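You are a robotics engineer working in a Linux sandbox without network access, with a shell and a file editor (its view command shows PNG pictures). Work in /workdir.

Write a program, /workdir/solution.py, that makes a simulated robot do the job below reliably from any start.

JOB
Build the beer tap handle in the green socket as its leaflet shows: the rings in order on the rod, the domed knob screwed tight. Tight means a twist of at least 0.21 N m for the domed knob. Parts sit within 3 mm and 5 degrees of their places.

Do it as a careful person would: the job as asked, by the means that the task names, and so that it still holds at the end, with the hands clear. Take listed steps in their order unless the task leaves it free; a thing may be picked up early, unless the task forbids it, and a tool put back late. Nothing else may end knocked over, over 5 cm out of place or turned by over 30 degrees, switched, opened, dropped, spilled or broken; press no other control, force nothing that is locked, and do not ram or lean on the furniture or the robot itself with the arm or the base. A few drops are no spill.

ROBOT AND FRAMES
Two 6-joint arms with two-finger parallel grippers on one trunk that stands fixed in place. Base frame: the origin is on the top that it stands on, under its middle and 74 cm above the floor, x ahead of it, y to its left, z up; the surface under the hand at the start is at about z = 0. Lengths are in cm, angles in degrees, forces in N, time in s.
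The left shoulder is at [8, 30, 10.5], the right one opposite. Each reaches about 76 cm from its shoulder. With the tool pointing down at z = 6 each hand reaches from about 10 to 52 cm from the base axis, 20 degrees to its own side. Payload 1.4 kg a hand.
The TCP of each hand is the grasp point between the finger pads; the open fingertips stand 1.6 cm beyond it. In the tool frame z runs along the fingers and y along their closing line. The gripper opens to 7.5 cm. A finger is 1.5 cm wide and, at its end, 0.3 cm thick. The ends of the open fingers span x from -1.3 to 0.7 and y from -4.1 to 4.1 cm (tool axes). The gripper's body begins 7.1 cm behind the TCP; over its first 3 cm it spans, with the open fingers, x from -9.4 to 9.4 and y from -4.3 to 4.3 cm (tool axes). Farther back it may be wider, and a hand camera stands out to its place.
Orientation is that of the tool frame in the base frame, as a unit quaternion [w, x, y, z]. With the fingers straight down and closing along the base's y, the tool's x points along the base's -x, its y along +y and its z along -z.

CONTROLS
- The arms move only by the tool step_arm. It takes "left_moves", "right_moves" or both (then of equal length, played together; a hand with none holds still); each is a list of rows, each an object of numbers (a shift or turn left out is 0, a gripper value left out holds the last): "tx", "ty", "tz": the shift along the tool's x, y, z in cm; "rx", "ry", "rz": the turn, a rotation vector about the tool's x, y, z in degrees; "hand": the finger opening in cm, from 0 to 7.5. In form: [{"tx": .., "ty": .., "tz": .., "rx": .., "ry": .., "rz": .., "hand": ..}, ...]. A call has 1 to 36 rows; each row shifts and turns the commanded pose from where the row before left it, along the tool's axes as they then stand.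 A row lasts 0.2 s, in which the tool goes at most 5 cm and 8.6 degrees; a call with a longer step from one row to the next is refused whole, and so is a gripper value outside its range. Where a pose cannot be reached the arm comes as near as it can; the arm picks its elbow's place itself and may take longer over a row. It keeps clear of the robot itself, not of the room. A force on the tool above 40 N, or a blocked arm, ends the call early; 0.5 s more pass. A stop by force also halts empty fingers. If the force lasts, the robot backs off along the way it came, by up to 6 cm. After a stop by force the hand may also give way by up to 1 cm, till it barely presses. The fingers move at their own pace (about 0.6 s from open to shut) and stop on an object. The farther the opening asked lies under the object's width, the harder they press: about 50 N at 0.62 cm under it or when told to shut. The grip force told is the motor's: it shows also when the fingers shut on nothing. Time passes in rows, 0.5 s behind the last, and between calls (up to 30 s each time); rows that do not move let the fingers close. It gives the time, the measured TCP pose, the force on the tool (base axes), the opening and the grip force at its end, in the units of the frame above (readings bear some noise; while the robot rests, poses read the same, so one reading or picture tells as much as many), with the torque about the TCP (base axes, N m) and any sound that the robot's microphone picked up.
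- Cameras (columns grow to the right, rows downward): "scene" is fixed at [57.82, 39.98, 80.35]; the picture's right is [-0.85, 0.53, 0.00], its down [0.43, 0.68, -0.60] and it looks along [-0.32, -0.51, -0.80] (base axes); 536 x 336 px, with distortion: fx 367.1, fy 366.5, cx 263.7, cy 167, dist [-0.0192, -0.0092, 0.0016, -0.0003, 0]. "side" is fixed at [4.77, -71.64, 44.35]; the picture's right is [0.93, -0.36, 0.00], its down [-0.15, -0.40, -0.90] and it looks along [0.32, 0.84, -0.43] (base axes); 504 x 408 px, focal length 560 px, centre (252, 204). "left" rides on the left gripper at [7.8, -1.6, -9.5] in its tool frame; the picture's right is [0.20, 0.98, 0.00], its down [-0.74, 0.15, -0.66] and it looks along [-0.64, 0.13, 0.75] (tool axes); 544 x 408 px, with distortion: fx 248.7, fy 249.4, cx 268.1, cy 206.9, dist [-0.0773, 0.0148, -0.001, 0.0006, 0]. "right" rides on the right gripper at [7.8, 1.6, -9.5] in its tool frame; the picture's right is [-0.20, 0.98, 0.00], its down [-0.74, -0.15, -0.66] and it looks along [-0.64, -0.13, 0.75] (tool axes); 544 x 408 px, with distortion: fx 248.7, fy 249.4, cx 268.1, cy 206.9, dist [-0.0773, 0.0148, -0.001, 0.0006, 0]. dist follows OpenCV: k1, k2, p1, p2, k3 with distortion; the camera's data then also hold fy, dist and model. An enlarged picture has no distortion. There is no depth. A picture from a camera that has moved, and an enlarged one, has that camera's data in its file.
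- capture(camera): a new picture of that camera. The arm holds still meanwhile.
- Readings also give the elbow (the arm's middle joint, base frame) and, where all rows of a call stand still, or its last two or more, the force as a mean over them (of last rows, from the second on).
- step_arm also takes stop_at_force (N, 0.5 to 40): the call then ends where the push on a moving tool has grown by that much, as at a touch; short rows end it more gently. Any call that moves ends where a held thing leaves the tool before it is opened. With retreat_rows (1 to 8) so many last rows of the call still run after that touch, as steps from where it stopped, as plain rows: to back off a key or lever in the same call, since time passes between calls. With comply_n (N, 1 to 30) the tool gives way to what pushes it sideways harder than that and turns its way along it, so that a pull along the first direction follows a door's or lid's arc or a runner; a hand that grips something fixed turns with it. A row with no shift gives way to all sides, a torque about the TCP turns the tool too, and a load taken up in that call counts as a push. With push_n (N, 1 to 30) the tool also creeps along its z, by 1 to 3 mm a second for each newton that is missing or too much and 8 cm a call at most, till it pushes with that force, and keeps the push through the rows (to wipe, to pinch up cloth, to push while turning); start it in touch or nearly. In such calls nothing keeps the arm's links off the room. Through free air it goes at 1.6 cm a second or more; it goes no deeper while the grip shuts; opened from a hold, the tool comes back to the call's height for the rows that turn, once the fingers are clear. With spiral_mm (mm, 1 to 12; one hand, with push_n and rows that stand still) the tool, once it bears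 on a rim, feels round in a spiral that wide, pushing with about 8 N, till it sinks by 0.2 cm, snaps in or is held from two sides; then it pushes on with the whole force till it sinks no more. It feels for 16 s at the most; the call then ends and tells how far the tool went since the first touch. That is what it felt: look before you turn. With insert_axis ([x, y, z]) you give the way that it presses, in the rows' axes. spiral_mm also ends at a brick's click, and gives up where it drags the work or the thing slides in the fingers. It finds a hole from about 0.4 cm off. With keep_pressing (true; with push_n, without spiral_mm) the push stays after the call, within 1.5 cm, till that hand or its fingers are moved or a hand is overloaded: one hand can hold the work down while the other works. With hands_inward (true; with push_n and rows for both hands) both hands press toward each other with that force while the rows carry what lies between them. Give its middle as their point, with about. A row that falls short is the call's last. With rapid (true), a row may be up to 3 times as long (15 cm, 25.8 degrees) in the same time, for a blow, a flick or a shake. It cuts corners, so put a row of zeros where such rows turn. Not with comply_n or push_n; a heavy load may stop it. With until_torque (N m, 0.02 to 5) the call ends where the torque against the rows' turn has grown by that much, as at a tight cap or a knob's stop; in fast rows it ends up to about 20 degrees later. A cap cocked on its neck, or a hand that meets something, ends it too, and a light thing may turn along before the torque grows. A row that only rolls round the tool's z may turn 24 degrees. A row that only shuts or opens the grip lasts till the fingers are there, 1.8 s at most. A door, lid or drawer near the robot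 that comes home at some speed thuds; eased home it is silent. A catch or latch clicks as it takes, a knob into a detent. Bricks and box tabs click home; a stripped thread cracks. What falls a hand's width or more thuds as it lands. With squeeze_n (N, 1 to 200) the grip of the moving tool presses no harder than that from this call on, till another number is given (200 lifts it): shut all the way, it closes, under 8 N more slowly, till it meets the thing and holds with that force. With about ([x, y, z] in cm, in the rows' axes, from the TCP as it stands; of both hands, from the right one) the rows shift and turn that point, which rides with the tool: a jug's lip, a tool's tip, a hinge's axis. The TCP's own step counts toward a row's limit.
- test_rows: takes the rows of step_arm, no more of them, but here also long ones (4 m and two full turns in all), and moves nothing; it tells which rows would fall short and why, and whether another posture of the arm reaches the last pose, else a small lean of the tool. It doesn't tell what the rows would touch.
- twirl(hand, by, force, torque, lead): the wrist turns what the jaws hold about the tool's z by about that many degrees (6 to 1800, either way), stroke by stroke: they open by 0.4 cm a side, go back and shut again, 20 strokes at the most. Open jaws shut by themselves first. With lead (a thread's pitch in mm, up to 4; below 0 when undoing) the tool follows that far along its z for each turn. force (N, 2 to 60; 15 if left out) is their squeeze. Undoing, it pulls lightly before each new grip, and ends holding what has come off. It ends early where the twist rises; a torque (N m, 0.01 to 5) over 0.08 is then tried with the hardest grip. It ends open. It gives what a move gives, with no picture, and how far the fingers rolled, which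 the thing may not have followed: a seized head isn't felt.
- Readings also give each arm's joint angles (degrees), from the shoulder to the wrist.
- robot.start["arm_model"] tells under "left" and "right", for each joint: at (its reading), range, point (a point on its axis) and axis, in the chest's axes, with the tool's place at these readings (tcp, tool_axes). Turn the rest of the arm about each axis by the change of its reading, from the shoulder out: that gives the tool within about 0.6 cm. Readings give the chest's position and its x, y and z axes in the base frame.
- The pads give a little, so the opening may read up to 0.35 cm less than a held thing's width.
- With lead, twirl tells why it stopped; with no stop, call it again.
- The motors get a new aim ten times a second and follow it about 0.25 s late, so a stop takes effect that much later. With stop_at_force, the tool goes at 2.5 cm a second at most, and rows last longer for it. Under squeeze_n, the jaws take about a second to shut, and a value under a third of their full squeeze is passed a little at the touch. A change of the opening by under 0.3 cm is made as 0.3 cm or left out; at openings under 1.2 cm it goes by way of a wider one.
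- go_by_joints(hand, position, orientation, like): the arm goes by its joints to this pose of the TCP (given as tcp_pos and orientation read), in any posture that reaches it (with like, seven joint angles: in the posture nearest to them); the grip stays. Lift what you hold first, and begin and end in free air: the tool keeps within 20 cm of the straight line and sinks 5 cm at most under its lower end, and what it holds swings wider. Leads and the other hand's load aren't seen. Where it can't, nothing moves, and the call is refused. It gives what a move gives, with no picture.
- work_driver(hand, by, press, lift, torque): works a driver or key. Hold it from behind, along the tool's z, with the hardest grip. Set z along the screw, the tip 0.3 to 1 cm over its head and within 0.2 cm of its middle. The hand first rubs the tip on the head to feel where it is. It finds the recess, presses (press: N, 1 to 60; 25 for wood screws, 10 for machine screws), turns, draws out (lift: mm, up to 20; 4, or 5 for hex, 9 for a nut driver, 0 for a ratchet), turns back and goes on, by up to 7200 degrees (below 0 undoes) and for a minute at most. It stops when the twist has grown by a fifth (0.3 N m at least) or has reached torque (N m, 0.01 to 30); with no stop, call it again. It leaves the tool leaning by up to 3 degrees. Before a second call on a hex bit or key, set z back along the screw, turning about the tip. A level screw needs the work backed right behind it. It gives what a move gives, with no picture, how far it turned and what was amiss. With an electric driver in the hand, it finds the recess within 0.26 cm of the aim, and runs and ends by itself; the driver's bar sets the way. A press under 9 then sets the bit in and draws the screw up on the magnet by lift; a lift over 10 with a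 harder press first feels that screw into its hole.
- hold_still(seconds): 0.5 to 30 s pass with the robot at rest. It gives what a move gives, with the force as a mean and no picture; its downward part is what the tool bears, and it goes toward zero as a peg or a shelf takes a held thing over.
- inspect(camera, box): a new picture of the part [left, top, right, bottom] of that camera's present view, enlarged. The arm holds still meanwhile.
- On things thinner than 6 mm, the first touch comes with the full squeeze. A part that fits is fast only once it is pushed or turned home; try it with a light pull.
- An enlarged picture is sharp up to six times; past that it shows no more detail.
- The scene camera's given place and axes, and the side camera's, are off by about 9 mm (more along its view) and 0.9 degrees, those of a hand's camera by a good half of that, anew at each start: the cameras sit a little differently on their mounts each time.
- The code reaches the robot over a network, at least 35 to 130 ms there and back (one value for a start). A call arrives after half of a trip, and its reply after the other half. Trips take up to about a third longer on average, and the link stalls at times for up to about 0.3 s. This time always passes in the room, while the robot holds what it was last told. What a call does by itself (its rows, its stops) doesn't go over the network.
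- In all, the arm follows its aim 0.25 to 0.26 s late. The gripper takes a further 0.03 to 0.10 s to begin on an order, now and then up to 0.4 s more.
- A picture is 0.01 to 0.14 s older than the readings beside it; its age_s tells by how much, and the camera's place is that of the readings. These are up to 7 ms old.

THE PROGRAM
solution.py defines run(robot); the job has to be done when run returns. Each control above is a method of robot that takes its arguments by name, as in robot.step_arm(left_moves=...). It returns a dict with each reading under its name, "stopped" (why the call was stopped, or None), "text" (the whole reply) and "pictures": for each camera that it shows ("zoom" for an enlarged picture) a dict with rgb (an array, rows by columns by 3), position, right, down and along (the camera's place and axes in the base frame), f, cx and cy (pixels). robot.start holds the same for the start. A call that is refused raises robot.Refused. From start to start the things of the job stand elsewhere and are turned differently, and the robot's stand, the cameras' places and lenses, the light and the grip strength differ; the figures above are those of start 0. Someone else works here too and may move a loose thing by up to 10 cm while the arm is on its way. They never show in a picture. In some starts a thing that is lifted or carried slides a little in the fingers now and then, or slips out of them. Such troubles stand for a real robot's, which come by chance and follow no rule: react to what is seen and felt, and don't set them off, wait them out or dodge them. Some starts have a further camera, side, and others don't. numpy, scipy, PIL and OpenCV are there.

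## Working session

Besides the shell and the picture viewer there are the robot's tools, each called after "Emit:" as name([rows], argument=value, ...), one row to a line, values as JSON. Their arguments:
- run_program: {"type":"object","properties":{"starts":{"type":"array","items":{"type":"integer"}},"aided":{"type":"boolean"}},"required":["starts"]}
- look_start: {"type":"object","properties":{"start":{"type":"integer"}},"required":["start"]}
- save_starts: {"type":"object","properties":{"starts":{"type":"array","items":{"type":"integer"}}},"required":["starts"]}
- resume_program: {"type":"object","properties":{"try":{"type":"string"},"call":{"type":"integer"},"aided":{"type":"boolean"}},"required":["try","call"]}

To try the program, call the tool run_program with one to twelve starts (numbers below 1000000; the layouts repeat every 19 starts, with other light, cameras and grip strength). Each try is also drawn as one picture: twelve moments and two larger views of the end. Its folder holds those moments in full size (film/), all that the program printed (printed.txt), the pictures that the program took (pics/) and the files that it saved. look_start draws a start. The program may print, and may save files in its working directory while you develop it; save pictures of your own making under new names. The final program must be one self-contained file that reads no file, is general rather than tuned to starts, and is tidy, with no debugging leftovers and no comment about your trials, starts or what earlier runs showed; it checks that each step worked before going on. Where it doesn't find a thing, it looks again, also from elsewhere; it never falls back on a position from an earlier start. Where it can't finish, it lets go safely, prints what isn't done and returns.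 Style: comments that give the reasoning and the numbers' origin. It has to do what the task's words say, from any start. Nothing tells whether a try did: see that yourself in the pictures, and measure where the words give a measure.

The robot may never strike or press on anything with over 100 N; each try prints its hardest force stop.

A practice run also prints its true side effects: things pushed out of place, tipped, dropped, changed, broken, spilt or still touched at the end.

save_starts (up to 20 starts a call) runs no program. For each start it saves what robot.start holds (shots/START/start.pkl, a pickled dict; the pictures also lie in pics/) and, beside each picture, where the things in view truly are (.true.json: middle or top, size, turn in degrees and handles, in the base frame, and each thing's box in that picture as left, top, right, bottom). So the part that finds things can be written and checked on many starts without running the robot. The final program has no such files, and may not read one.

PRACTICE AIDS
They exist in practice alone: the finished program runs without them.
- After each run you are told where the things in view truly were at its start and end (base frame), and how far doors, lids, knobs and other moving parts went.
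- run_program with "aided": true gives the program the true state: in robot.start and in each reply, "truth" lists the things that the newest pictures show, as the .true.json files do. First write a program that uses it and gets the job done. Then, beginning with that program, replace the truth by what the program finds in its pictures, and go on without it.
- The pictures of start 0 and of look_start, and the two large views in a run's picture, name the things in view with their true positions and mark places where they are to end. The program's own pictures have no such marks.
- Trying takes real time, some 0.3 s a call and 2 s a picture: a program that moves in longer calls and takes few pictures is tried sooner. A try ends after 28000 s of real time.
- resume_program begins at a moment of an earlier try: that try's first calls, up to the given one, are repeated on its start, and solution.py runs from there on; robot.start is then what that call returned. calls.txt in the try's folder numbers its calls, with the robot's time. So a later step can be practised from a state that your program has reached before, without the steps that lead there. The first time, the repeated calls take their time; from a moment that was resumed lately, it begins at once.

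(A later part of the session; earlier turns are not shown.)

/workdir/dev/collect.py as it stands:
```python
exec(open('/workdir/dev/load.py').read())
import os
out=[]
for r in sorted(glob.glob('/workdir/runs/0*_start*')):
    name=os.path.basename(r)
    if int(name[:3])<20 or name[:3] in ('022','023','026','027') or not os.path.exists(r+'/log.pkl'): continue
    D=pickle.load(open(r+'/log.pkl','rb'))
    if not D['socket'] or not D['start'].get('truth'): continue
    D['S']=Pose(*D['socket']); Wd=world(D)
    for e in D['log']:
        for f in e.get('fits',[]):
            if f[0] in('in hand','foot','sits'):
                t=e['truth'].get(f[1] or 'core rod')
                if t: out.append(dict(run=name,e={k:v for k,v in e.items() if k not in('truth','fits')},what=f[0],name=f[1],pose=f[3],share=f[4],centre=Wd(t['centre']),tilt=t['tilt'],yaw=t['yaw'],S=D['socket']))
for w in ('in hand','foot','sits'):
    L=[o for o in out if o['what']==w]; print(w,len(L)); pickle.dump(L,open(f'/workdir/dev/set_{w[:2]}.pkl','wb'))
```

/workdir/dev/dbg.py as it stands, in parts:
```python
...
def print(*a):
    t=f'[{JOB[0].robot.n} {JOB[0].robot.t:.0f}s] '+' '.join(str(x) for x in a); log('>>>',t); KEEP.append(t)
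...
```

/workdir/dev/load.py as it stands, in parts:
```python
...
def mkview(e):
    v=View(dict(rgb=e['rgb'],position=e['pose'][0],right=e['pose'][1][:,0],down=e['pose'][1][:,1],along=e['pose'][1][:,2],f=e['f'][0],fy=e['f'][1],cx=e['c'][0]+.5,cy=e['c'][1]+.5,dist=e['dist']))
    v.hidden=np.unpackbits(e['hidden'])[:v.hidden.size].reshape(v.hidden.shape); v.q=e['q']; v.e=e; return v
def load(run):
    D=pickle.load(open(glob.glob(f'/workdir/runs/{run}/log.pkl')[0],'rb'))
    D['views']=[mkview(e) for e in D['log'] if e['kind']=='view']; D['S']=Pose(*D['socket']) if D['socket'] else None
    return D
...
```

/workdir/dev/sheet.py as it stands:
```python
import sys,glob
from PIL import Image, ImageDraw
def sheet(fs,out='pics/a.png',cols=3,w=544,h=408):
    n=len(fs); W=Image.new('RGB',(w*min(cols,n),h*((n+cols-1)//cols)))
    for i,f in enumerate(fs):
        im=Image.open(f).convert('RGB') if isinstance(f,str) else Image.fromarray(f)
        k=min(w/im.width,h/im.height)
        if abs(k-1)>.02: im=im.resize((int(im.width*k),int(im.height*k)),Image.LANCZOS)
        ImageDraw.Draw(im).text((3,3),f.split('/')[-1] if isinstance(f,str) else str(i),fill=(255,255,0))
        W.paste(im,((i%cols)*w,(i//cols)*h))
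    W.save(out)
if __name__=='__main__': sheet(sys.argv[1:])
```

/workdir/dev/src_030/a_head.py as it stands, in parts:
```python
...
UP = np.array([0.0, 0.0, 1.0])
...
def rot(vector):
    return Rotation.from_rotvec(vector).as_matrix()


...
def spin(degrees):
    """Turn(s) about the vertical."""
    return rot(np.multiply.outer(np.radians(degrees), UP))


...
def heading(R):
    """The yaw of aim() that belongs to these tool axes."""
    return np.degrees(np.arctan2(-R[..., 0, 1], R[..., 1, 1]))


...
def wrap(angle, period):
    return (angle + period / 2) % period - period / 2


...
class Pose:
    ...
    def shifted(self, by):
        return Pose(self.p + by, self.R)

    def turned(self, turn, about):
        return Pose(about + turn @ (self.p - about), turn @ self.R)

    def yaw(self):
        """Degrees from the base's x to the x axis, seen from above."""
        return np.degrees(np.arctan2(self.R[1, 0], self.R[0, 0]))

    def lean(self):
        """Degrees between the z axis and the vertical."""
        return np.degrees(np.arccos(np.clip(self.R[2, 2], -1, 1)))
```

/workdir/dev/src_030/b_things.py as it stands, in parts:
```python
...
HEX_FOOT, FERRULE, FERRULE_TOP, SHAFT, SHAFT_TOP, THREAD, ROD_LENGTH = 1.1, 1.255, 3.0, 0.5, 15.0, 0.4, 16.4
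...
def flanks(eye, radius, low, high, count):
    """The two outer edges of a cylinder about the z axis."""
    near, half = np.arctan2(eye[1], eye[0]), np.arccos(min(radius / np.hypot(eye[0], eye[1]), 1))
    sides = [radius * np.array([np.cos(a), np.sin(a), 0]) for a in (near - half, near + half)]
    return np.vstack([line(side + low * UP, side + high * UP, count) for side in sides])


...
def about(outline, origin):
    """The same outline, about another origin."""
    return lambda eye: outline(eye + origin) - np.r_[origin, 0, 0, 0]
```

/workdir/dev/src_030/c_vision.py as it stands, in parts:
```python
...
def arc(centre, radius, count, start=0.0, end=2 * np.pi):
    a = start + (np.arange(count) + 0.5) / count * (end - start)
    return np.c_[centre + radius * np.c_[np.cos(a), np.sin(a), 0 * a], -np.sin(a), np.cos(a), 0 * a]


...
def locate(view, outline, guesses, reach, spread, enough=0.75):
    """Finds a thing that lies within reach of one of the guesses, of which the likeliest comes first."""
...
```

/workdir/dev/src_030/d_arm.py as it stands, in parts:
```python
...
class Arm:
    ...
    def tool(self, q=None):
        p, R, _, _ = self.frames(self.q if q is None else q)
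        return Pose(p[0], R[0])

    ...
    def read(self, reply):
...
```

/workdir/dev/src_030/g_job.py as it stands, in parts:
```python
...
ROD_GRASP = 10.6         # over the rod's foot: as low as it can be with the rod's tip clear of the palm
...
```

Emit:
resume_program(try="030_start77", call=303, aided=true)

```text
start 77: the program ran to its end; ended at 1268 s after 975 calls; force stops 0; side effects: none; picture: runs/031_start77/film.png
truly, at the start (base frame, cm): core rod middle [42.8, -27.0, 8.6], turned -73.0 degrees; brown foot ring middle [37.0, -30.6, 1.1], turned -145.0 degrees; pale ring middle [28.6, -11.9, 0.8], turned -118.0 degrees; red cone ring middle [45.9, -11.4, 1.2], turned 82.0 degrees; black ring middle [27.8, -22.2, 0.8], turned 97.0 degrees; label barrel middle [40.5, 2.3, 1.5], turned 58.0 degrees; oak shoulder ring middle [27.1, -36.6, 0.8], turned -72.0 degrees; domed knob middle [36.7, 10.0, 1.6], turned -129.0 degrees; red sleeve middle [34.5, 28.0, 3.8], turned 90.0 degrees; black thumb nut middle [37.5, 41.0, 12.5], turned -90.0 degrees; clamp washer middle [37.5, 41.0, 10.7], turned 90.0 degrees; worn sleeve middle [37.5, 41.0, 6.2], turned 90.0 degrees; wide green sleeve middle [41.5, 19.0, 3.8], turned 90.0 degrees; leaflet middle [61.9, 41.0, 13.3], turned -90.0 degrees; leaflet middle [62.4, -16.5, 13.3], turned -92.0 degrees; pale slat middle [21.9, -50.6, 2.3], turned 0.0 degrees
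truly, at the end (base frame, cm): core rod middle [37.5, -15.0, 9.2], turned -30.0 degrees; brown foot ring middle [37.5, -15.0, 5.1], turned -141.0 degrees; pale ring middle [37.5, -15.0, 7.0], turned -76.0 degrees; red cone ring middle [37.5, -15.0, 9.0], turned 111.0 degrees; black ring middle [37.5, -15.0, 10.9], turned 75.0 degrees; label barrel middle [37.5, -15.0, 13.2], turned 42.0 degrees; oak shoulder ring middle [27.1, -36.5, 0.8], turned -62.0 degrees; domed knob middle [36.7, 10.0, 1.6], turned -129.0 degrees; pale slat middle [21.9, -50.6, 2.3], turned 0.0 degrees; black thumb nut middle [37.5, 41.0, 12.5], turned -90.0 degrees; clamp washer middle [37.5, 41.0, 10.7], turned 90.0 degrees; pale slat middle [21.9, -54.8, 2.3], turned 0.0 degrees; red sleeve middle [34.5, 28.0, 3.8], turned 90.0 degrees; worn sleeve middle [37.5, 41.0, 6.2], turned 90.0 degrees; pale slat middle [21.9, -59.0, 2.3], turned 0.0 degrees; pale slat middle [21.9, -63.2, 2.3], turned 0.0 degrees
(10.5, 12, 0.22, 5.8) F11,gw3.96,0.3,t1 | F14,gw3.94,0.4,t1 | F11,gw3.92,0.3,t0 | F12,gw3.92,0.2,t0 | F12,gw3.96,0.2,t1 | F11,gw3.92,0.2,t0 | F11,gw3.92,0.3,t0 | F11,gw3.96,0.3,t1
(13, 12, 0.22, 5.8) F14,gw3.96,0.3,t0 | F15,gw3.92,0.4,t1 | F14,gw3.96,0.1,t0 | F14,gw3.96,0.1,t1 | F13,gw3.92,0.4,t1 | F16,gw3.96,0.1,t1 | F13,gw3.92,0.4,t1 | F13,gw3.96,0.3,t0
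(10.5, 12, 0.05, 5.8) F13,gw3.94,0.1,t0 | F13,gw3.92,0.2,t1 | F12,gw3.96,0.1,t1 | F11,gw3.96,-0.0,t1 | F11,gw3.92,0.1,t0 | F11,gw3.94,-0.1,t0 | F11,gw3.96,0.1,t1 | F11,gw3.94,0.1,t1
(10.5, 12, 0.22, 4.9) F12,gw3.96,0.2,t0 | F11,gw3.94,0.3,t1 | F13,gw3.92,0.2,t0 | F12,gw3.92,0.2,t0 | F11,gw3.96,0.3,t0 | F12,gw3.94,0.2,t1 | F12,gw3.96,0.3,t0 | F13,gw3.92,0.2,t0
(10.5, 8, 0.15, 4.9) F12,gw3.96,0.2,t0 | F12,gw3.96,0.3,t0 | F13,ggw3.92,0.3,t0 | F12,gw3.96,0.1,t0 | F13,gw4.18,0.5,EMPTY | F13,gw4.00,-0.0,t0 | F13,gw3.98,0.3,t0 | F11,gw3.98,0.1,t0
(10.5, 20, 0.15, 4.9) F11,gw3.92,0.2,t0 | F14,gw3.92,0.3,t1 | F11,gw3.92,0.2,t1 | F12,gw3.92,0.2,t0 | F13,gw3.92,0.3,t1 | F12,gw3.92,0.0,t0 | F11,gw3.92,0.2,t0 | F12,gw3.92,0.2,t0
```

```bash
cd /workdir && grep -B1 "pick.*oak" runs/030_start{77,96}/trace.txt | cut -c1-170; python3 dev/collect.py && cat > dev/t44.py <<'E'
exec(open('/workdir/dev/load.py').read())
L=pickle.load(open('/workdir/dev/set_fo.pkl','rb'))
piv=ROD_GRASP*UP
def shank2(n):
    return lambda eye: np.vstack([arc(FERRULE_TOP * UP, FERRULE, 32), flanks(eye, SHAFT, FERRULE_TOP + 0.2, FERRULE_TOP + n, 14)])
for variant in (0,1,2):
  R=[]; rng=np.random.default_rng(0); print('variant',variant)
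  for n,o in enumerate(L):
    bad=o['run'].endswith('79')
    if o['run']=='028_start79' and n%6: continue
    v=mkview(o['e']); v.hidden[:]=0; tool=Pose(*o['e']['tool']); old=Pose(*o['pose'])
    exp=old if bad else old.shifted(rng.uniform(0,3.2)*UP*(n%2)+rng.normal(0,.1,3)).turned(rot(rng.normal(0,.05 if n%2 else .01)*tool.R[:,1]),tool.p)
    t=time.time()
    sq=exp@Pose(np.zeros(3),spin(heading(tool.R)-exp.yaw())) if variant else exp
    G=[sq.shifted(-s*UP).turned(rot(np.radians(a)*tool.R[:,1]),tool.p) for a in (0,-6,6,-12,12) for s in np.arange(0,4.5,.7)]
    out=about(shank2(5) if variant else shank_outline,piv)
    p1,s1=locate(v,out,G,1.0,[.2,.15,.4,.08,.05,.001] if variant==0 else [.6,.1,.4,.05,.12,.001],.8)
    if variant==2:
        f=p1((FERRULE_TOP-ROD_GRASP)*UP)
        p1,s1=locate(v,out,[p1.turned(rot(np.radians(a)*tool.R[:,1]),f) for a in (0,-4,4,-8,8)],.1,[.6,.1,.4,.05,.12,.001],1)
    p1=p1@Pose(np.zeros(3),spin(exp.yaw()-p1.yaw()))
    p2,s2=locate(v,about(foot_outline,piv),[b@Pose(np.zeros(3),spin(a)) for b in(exp,p1) for a in range(-30,30,10)],1.0,[.1,.1,.15,.03,.03,.15],1)
    t=time.time()-t
    S=Pose(*o['S']); err=lambda p:p((8.2-ROD_GRASP)*UP)-o['centre']; ye=lambda p:wrap(p.yaw()-S.yaw()-o['yaw']-90,60)
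    row=(s1,s2,o['share'],*err(p2),ye(p2),p2.lean(),p1.lean(),o['tilt'],abs(p2.lean()-o['tilt']))
    if not bad: R.append(row)
    if bad and n%2==0 or s2<.62 or abs(ye(p2))>3: print(o['run'],o['e']['i'],np.array(row))
  print(np.percentile(np.abs(R),[0,50,90,100],axis=0),t)
E
python3 dev/t44.py
```

```text
runs/030_start77/trace.txt-[292 v71 r] recognise oak s 0.83 lean 0.0 yaw 0 odd 0.0 at [-10.47 -21.56   0.03] err [-0.08  0.05  0.03] t0
runs/030_start77/trace.txt:[292 320s] -- pick right oak shoulder ring 15 25
--
runs/030_start77/trace.txt-[325 v81 r] recognise oak s 0.83 lean 0.0 yaw 0 odd 0.0 at [-10.29 -21.5    0.03] err [0.   0.   0.03] t0
runs/030_start77/trace.txt:[325 362s] -- pick right oak shoulder ring 16 25
--
runs/030_start96/trace.txt-[329 v89 r] recognise oak s 0.80 lean 0.0 yaw 0 odd 0.5 at [-10.4  -21.67   0.01] err [-0.15 -0.    0.01] t0
runs/030_start96/trace.txt:[329 326s] -- pick right oak shoulder ring 15 25
--
runs/030_start96/trace.txt-[359 v98 r] recognise oak s 0.75 lean 0.0 yaw 0 odd 0.2 at [ -9.96 -21.47  -0.04] err [-0.11 -0.   -0.04] t0
runs/030_start96/trace.txt:[359 362s] -- pick right oak shoulder ring -34 25
in hand 676
foot 139
sits 321
variant 0
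021_start45 56 [ 0.82  0.75  0.9  -0.1  -0.03  0.15 16.79  1.15  1.76  1.    0.15]
028_start79 52 [ 0.82  0.76  0.44 -0.61 -0.7  -0.18 -1.13  0.22  1.28  5.    4.78]
028_start79 58 [ 0.75  0.85  0.53 -0.52 -0.39 -0.03 -0.68  1.39  1.2   5.    3.61]
028_start79 64 [ 0.8   0.86  0.5  -0.52  0.05 -0.09 -0.04  0.69  1.97  4.    3.31]
028_start79 70 [ 0.78  0.86  0.42 -0.54 -0.43 -0.2  -0.49  0.71  2.69  3.    2.29]
028_start79 76 [ 0.8   0.84  0.49 -0.62  0.27  0.1   0.14  2.79  2.92  4.    1.21]
028_start79 82 [ 0.82  0.8   0.45 -0.42 -0.28 -0.16  0.13  1.41  2.88  1.    0.41]
028_start79 88 [ 0.7   0.74  0.5  -0.32 -0.06 -0.3   0.6   2.1   2.06  8.    5.9 ]
030_start79 52 [ 0.62  0.72  0.7   0.85 -0.01 -0.13 -0.88  2.04  2.25  3.    0.96]
030_start79 54 [ 0.65  0.68  0.68  0.54  0.34  0.12 -0.4   0.35  0.99  5.    4.65]
030_start91 56 [ 0.62  0.5   0.7   0.1   0.27  1.92 29.86  1.7   6.87  1.    0.7 ]
[[ 0.55  0.5   0.66  0.    0.    0.    0.01  0.04  0.04  0.    0.02]
 [ 0.88  0.89  0.86  0.09  0.07  0.09  0.3   0.81  0.89  1.    0.71]
 [ 0.93  0.95  0.94  0.19  0.2   0.21  1.15  1.71  2.6   2.    1.59]
 [ 0.95  0.97  0.96  0.39  0.38  1.92 29.86  4.2   6.87  4.    2.67]] 0.19207978248596191
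variant 1
028_start79 52 [ 0.95  0.96  0.44 -0.2  -0.33 -0.22 -0.72  4.24  5.68  5.    0.76]
028_start79 58 [ 0.93  0.96  0.53 -0.11 -0.12 -0.22 -0.22  4.09  4.92  5.    0.91]
028_start79 64 [ 0.93  0.74  0.5  -0.09  0.05  0.05  0.34  4.26  5.24  4.    0.26]
028_start79 70 [ 0.92  0.96  0.42 -0.28 -0.18 -0.27  0.13  1.74  3.13  3.    1.26]
028_start79 76 [ 0.9   0.96  0.49 -0.29  0.22 -0.24  0.21  3.08  3.62  4.    0.92]
028_start79 82 [ 0.95  0.96  0.45 -0.06 -0.17 -0.27  0.67  0.83  1.86  1.    0.17]
028_start79 88 [ 0.93  0.93  0.5  -0.07  0.01 -0.11 -0.38  7.89  7.89  8.    0.11]
030_start79 52 [ 0.78  0.72  0.7   0.85 -0.01 -0.13 -0.88  2.04  0.83  3.    0.96]
030_start79 54 [  0.86   0.71   0.68   0.08   0.03   0.06 -12.79   3.95   3.12   5.     1.05]
030_start91 56 [ 0.69  0.56  0.7  -0.55 -0.16  0.99  3.14  0.56  1.16  1.    0.44]
[[0.62 0.56 0.66 0.   0.   0.   0.   0.04 0.02 0.   0.01]
 [0.88 0.91 0.86 0.08 0.06 0.08 0.34 0.92 0.77 1.   0.89]
 [0.93 0.95 0.94 0.18 0.17 0.18 1.11 2.   1.83 2.   1.72]
 [1.   0.97 0.96 0.55 0.22 0.99 3.14 5.19 3.79 4.   2.  ]] 0.18224501609802246
variant 2
028_start79 52 [ 0.95  0.96  0.44 -0.19 -0.31 -0.24 -0.76  4.29  5.61  5.    0.71]
028_start79 58 [ 0.92  0.96  0.53 -0.1  -0.12 -0.23 -0.2   4.13  4.93  5.    0.87]
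028_start79 64 [ 0.95  0.95  0.5  -0.07  0.05 -0.26  0.24  2.95  4.13  4.    1.05]
028_start79 70 [ 0.9   0.96  0.42 -0.27 -0.17 -0.29  0.1   1.76  2.95  3.    1.24]
028_start79 76 [ 0.9   0.95  0.49 -0.27  0.22 -0.25  0.21  3.07  3.65  4.    0.93]
028_start79 82 [ 0.93  0.96  0.45 -0.05 -0.16 -0.28  0.68  0.87  1.67  1.    0.13]
028_start79 88 [ 0.93  0.93  0.5  -0.06  0.02 -0.11 -0.43  7.95  8.05  8.    0.05]
030_start79 52 [ 0.77  0.88  0.7   0.01  0.12 -0.   -0.5   3.71  2.46  3.    0.71]
030_start79 54 [ 0.88  0.88  0.68 -0.05 -0.04 -0.02  0.12  6.    4.57  5.    1.  ]
[[0.58 0.62 0.66 0.   0.01 0.   0.   0.04 0.08 0.   0.  ]
 [0.89 0.91 0.86 0.08 0.07 0.08 0.32 1.04 0.72 1.   0.93]
 [0.93 0.95 0.94 0.19 0.17 0.16 1.02 2.1  1.67 2.   1.79]
 [1.   0.97 0.96 0.57 0.22 0.88 1.86 5.23 6.89 4.   2.69]] 0.23680782318115234
```

```bash
cd /workdir && cat build.sh && wc -l src/* && cat src/a_head.py src/c_vision.py
```

```text
#!/bin/sh
# usage: ./build.sh [extra files appended]
cd /workdir && cat src/a_*.py src/c_*.py src/b_*.py src/d_*.py src/e_*.py src/f_*.py src/g_*.py "$@" 2>/dev/null > solution.py; python3 -m py_compile solution.py && wc -l solution.py
   92 src/a_head.py
  125 src/b_things.py
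  181 src/c_vision.py
  323 src/d_arm.py
  122 src/e_room.py
  255 src/f_find.py
  542 src/g_job.py
 1640 total
"""Builds the beer tap handle: rod into the socket, six rings onto the rod, knob screwed tight.

Lengths are in cm, forces in N; angles are in radians unless a name or comment says degrees.
"""
import functools
import itertools
from dataclasses import dataclass

import cv2
import numpy as np
from scipy import ndimage
from scipy.optimize import least_squares
from scipy.spatial.transform import Rotation

UP = np.array([0.0, 0.0, 1.0])
EYE = np.eye(3)


class Trouble(Exception):
    """A step did not work; the message says what was seen or felt."""


# ---------------------------------------------------------------- geometry

def rot(vector):
    return Rotation.from_rotvec(vector).as_matrix()


def rotvec(matrix):
    return Rotation.from_matrix(matrix).as_rotvec()


def unit(v):
    return v / (np.linalg.norm(v, axis=-1, keepdims=True) + 1e-12)


def grid(*axes):
    return np.stack(np.meshgrid(*axes, indexing="ij"), -1).reshape(-1, len(axes))


def spin(degrees):
    """Turn(s) about the vertical."""
    return rot(np.multiply.outer(np.radians(degrees), UP))


def aim(yaw, tilt):
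    """Tool axes with the fingers pointing down, leaning by tilt towards the heading yaw (degrees)."""
    return spin(yaw) @ rot(np.multiply.outer(np.radians(tilt), [0, -1, 0])) @ np.diag([-1.0, 1.0, -1.0])


def heading(R):
    """The yaw of aim() that belongs to these tool axes."""
    return np.degrees(np.arctan2(-R[..., 0, 1], R[..., 1, 1]))


def lean_to(axis):
    """The shortest turn that takes the vertical to this axis."""
    return rot(unit(np.cross(UP, axis)) * np.arccos(np.clip(axis[2], -1, 1)))


def wrap(angle, period):
    return (angle + period / 2) % period - period / 2


@dataclass
class Pose:
    p: np.ndarray
    R: np.ndarray

    def __matmul__(self, other):
        return Pose(self.p + self.R @ other.p, self.R @ other.R)

    def __call__(self, points):
        return self.p + np.asarray(points) @ self.R.T

    def inverse(self):
        return Pose(-self.R.T @ self.p, self.R.T)

    def shifted(self, by):
        return Pose(self.p + by, self.R)

    def turned(self, turn, about):
        return Pose(about + turn @ (self.p - about), turn @ self.R)

    def yaw(self):
        """Degrees from the base's x to the x axis, seen from above."""
        return np.degrees(np.arctan2(self.R[1, 0], self.R[0, 0]))

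    def lean(self):
        """Degrees between the z axis and the vertical."""
        return np.degrees(np.arccos(np.clip(self.R[2, 2], -1, 1)))


# ---------------------------------------------------------------- pictures

class View:
    """A picture with its lens and the camera's pose (axes: right, down, along)."""

    def __init__(self, picture):
        self.rgb = picture["rgb"]
        axes = np.array([picture["right"], picture["down"], picture["along"]]).T
        self.pose = Pose(np.array(picture["position"], float), Rotation.from_matrix(axes).as_matrix())
        self.f = np.array([picture["f"], picture.get("fy", picture["f"])])
        self.centre = np.array([picture["cx"], picture["cy"]]) - 0.5   # pixel middles at whole numbers
        self.dist = np.array(picture.get("dist", np.zeros(5)), float)
        self.size = np.array(self.rgb.shape[1::-1])
        self.hidden = np.zeros(self.rgb.shape[:2], np.uint8)           # 1 where the own hand is in the way
        self.q = None                                                  # the arm's joints at the time
        # Logarithms make an edge as strong in shadow as in light; the 20 keeps dark grain down.
        self.log = np.log(cv2.GaussianBlur(self.rgb.astype(np.float32), (0, 0), 0.9) + 20)

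    def project(self, local):
        """Pixels of points given in the camera's axes."""
        x, y = np.moveaxis(local[..., :2] / np.maximum(local[..., 2:], 0.01), -1, 0)
        k1, k2, p1, p2, k3 = self.dist
        r2 = np.minimum(x * x + y * y, 3)
        gain = 1 + k1 * r2 + k2 * r2 ** 2 + k3 * r2 ** 3
        bent = [x * gain + 2 * p1 * x * y + p2 * (r2 + 2 * x * x), y * gain + p1 * (r2 + 2 * y * y) + 2 * p2 * x * y]
        return np.stack(bent, -1) * self.f + self.centre

    def pixels(self, points):
        return self.project((np.asarray(points) - self.pose.p) @ self.pose.R)

    def rays(self, pixels):
        xy = (np.atleast_2d(pixels).astype(float) - self.centre) / self.f
        xy = cv2.undistortPoints(xy[:, None], EYE, self.dist)[:, 0]
        return unit(np.c_[xy, np.ones(len(xy))] @ self.pose.R.T)

    def set_down(self, pose, height):
        """Slides an upright thing along the line of sight to its point at this height, till it stands on the table."""
        ray = pose(height * UP) - self.pose.p
        return pose.shifted(-ray * pose.p[2] / ray[2])

    def shows(self, pixels, margin=3):
        """Whether these pixels lie in the picture and off the hand."""
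        inside = ((pixels > margin) & (pixels < self.size - 1 - margin)).all(-1)
        u, v = np.moveaxis(np.clip(pixels, 0, self.size - 1).astype(int), -1, 0)
        return inside & (self.hidden[v, u] == 0)

    def sample(self, pixels, image=None):
        image = self.log if image is None else image
        flat = np.asarray(pixels, np.float32).reshape(len(pixels), -1, 2)
        values = cv2.remap(image, flat[..., 0], flat[..., 1], cv2.INTER_LINEAR, borderMode=cv2.BORDER_REPLICATE)
        return values.reshape(np.shape(pixels)[:-1] + image.shape[2:])

    def normals(self, points, tangents):
        pixels = self.pixels(points)
        along = unit(self.pixels(points + 0.01 * tangents) - pixels)
        return pixels, along[:, ::-1] * [-1, 1]

    def edges(self, pixels, normals, span):
        """Offset and weight (0 to 1) of the nearest clear edge within span pixels along each normal."""
        steps = np.arange(-span - 1, span + 1.01, 0.5)
        across = pixels[:, None] + normals[:, None] * steps[:, None]
        sideways = normals[:, None, ::-1] * [1, -1]
        profile = sum(self.sample(across + k * sideways) for k in (-1.5, 0, 1.5)) / 3
        slope, steps = np.linalg.norm(profile[:, 4:] - profile[:, :-4], axis=2), steps[2:-2]
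        middle = slope[:, 1:-1]
        peaks = np.pad(middle * ((middle >= slope[:, :-2]) & (middle > slope[:, 2:])), ((0, 0), (1, 1)))
        best = np.argmax(np.minimum(peaks, 0.25) * np.exp(-0.5 * (steps / (0.6 * span)) ** 2), 1)
        best, row = np.clip(best, 1, len(steps) - 2), np.arange(len(best))
        a, b, c = (slope[row, best + k] for k in (-1, 0, 1))
        offsets = steps[best] + 0.5 * np.clip(0.5 * (a - c) / np.minimum(a - 2 * b + c, -1e-6), -1, 1)
        return offsets, np.clip((peaks[row, best] - 0.02) / 0.08, 0, 1) * self.shows(pixels)


# An outline is an array of rows (point, tangent) in a thing's own axes.

def arc(centre, radius, count, start=0.0, end=2 * np.pi):
    a = start + (np.arange(count) + 0.5) / count * (end - start)
    return np.c_[centre + radius * np.c_[np.cos(a), np.sin(a), 0 * a], -np.sin(a), np.cos(a), 0 * a]


def line(start, end, count):
    start, end = np.array(start, float), np.array(end, float)
    part = (np.arange(count)[:, None] + 0.5) / count
    return np.c_[start + part * (end - start), np.tile(unit(end - start), (count, 1))]


def path(corners, count):
    return np.vstack([line(a, b, count) for a, b in zip(corners[:-1], corners[1:])])


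def silhouette(points, eye, count):
    """The outer outline of a convex body with these corner points, as seen from eye."""
    facing = lean_to(unit(points.mean(0) - eye))
    local = (points - eye) @ facing
    flat = local[:, :2] / local[:, 2:]
    hull = cv2.convexHull(flat.astype(np.float32), returnPoints=False)[:, 0]
    hull = np.r_[hull, hull[0]]
    run = np.r_[0, np.cumsum(np.linalg.norm(np.diff(flat[hull], axis=0), axis=1))]
    at = (np.arange(count) + 0.5) / count * run[-1]
    side = np.searchsorted(run, at) - 1
    a, b = points[hull[side]], points[hull[side + 1]]
    return np.c_[a + (b - a) * ((at - run[side]) / (run[side + 1] - run[side]))[:, None], unit(b - a)]


def placed(outline, view, pose):
    """Points and tangents, in the view's frame of reference, of the outline that a thing at pose shows."""
    rows = outline(pose.inverse()(view.pose.p))
    return pose(rows[:, :3]), rows[:, 3:] @ pose.R.T


def match(view, outline, poses, reach):
    """Slides each pose's outline over the picture by up to reach cm. Gives the best one and its edge score."""
    distance = np.linalg.norm(poses[0].p - view.pose.p)
    scale = view.f[0] / distance
    step = max(1.0, scale / 14)                                        # cells of about 0.7 mm
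    small = cv2.resize(view.log, None, fx=1 / step, fy=1 / step, interpolation=cv2.INTER_AREA)
    gx, gy = (cv2.Sobel(small, cv2.CV_32F, *order) / 4 for order in ((1, 0), (0, 1)))
    # Doubled angles, so that an edge counts the same whichever side is brighter.
    field = np.dstack([(gx * gx - gy * gy).sum(2), 2 * (gx * gy).sum(2)])
    field /= np.linalg.norm(field, axis=2, keepdims=True) + 0.08 ** 2
    k = int(reach * scale / step) + 1
    field = np.pad(cv2.GaussianBlur(field, (0, 0), 1.0), ((2 * k, 2 * k), (2 * k, 2 * k), (0, 0)))
    best = (-1.0, poses[0])
    for pose in poses:
        pixels, normals = view.normals(*placed(outline, view, pose))
        score = np.zeros((2 * k + 1, 2 * k + 1), np.float32)
        for (u, v), (nu, nv) in zip(np.round((pixels + 0.5) / step - 0.5).astype(int) + k, normals):
            if 0 <= u < field.shape[1] - 2 * k and 0 <= v < field.shape[0] - 2 * k:
                score += field[v:v + 2 * k + 1, u:u + 2 * k + 1] @ np.float32([nu * nu - nv * nv, 2 * nu * nv])
        if score.max() / len(pixels) > best[0]:
            v, u = np.unravel_index(score.argmax(), score.shape)
            ray = view.rays(view.pixels(pose.p) + np.array([u - k, v - k]) * step)[0]
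            best = (score.max() / len(pixels), Pose(view.pose.p + ray * np.linalg.norm(pose.p - view.pose.p), pose.R))
    return best[1], best[0]


def fit(sights, pose, spread, prior=None, spans=(10, 6, 4, 3, 2, 2)):
    """Moves a thing's pose till its outlines lie on the pictures' edges.

    sights: (view, outline) pairs. spread: how far the pose may plausibly lie from prior, as three shifts and
    three turns in the prior's axes. Gives the pose and the share of the visible outline that lies on edges.
    """
    prior, stiffness = prior or pose, np.diag(1 / np.square(spread))
    for span in spans:
        slopes, gaps, weights, visible = [], [], [], 0
        for view, outline in sights:
            points, tangents = placed(outline, view, pose)
            pixels, normals = view.normals(points, tangents)
            moves = [*prior.R.T, *(np.cross(axis, points - pose.p) for axis in prior.R.T)]
            slopes.append(np.array([((view.pixels(points + 1e-4 * m) - pixels) * normals).sum(1) for m in moves]).T * 1e4)
            gap, weight = view.edges(pixels, normals, span)
            gaps.append(gap)
            weights.append(weight)
            visible += max(view.shows(pixels).sum(), len(pixels) / 2)
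        slope, gap, weight = np.vstack(slopes), np.concatenate(gaps), np.concatenate(weights)
        off = np.r_[(pose.p - prior.p) @ prior.R, rotvec(pose.R @ prior.R.T) @ prior.R]
        move = np.zeros(6)
        for _ in range(8):                                             # reweighting drops the stray edges
            trust = weight / (1 + ((slope @ move - gap) / max(0.5, span / 4)) ** 2) ** 2
            move = np.linalg.solve(slope.T @ (slope * trust[:, None]) + stiffness, slope.T @ (trust * gap) - stiffness @ off)
        pose = Pose(pose.p + prior.R @ move[:3], rot(prior.R @ move[3:]) @ pose.R)
    return pose, np.sum(on_edge(view, pose, slope @ move - gap, weight)) / visible


def on_edge(view, pose, gap, weight):
    """Which points of an outline have a clear edge within a pixel, or within 0.35 mm."""
    return (np.abs(gap) < max(1.0, 0.035 * view.f[0] / np.linalg.norm(pose.p - view.pose.p))) & (weight > 0.2)


def locate(view, outline, guesses, reach, spread, enough=0.75):
    """Finds a thing that lies within reach of one of the guesses, of which the likeliest comes first."""
    best = (guesses[0], -1.0)
    for guess in guesses:
        start, _ = match(view, outline, [guess], reach)
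        pose, share = fit([(view, outline)], start, spread, guess, (18, 14, 10, 8, 6, 4, 3, 2, 2))
        if share > best[1] + 0.02:
            best = pose, share
        if share > enough:
            break
    return best
```

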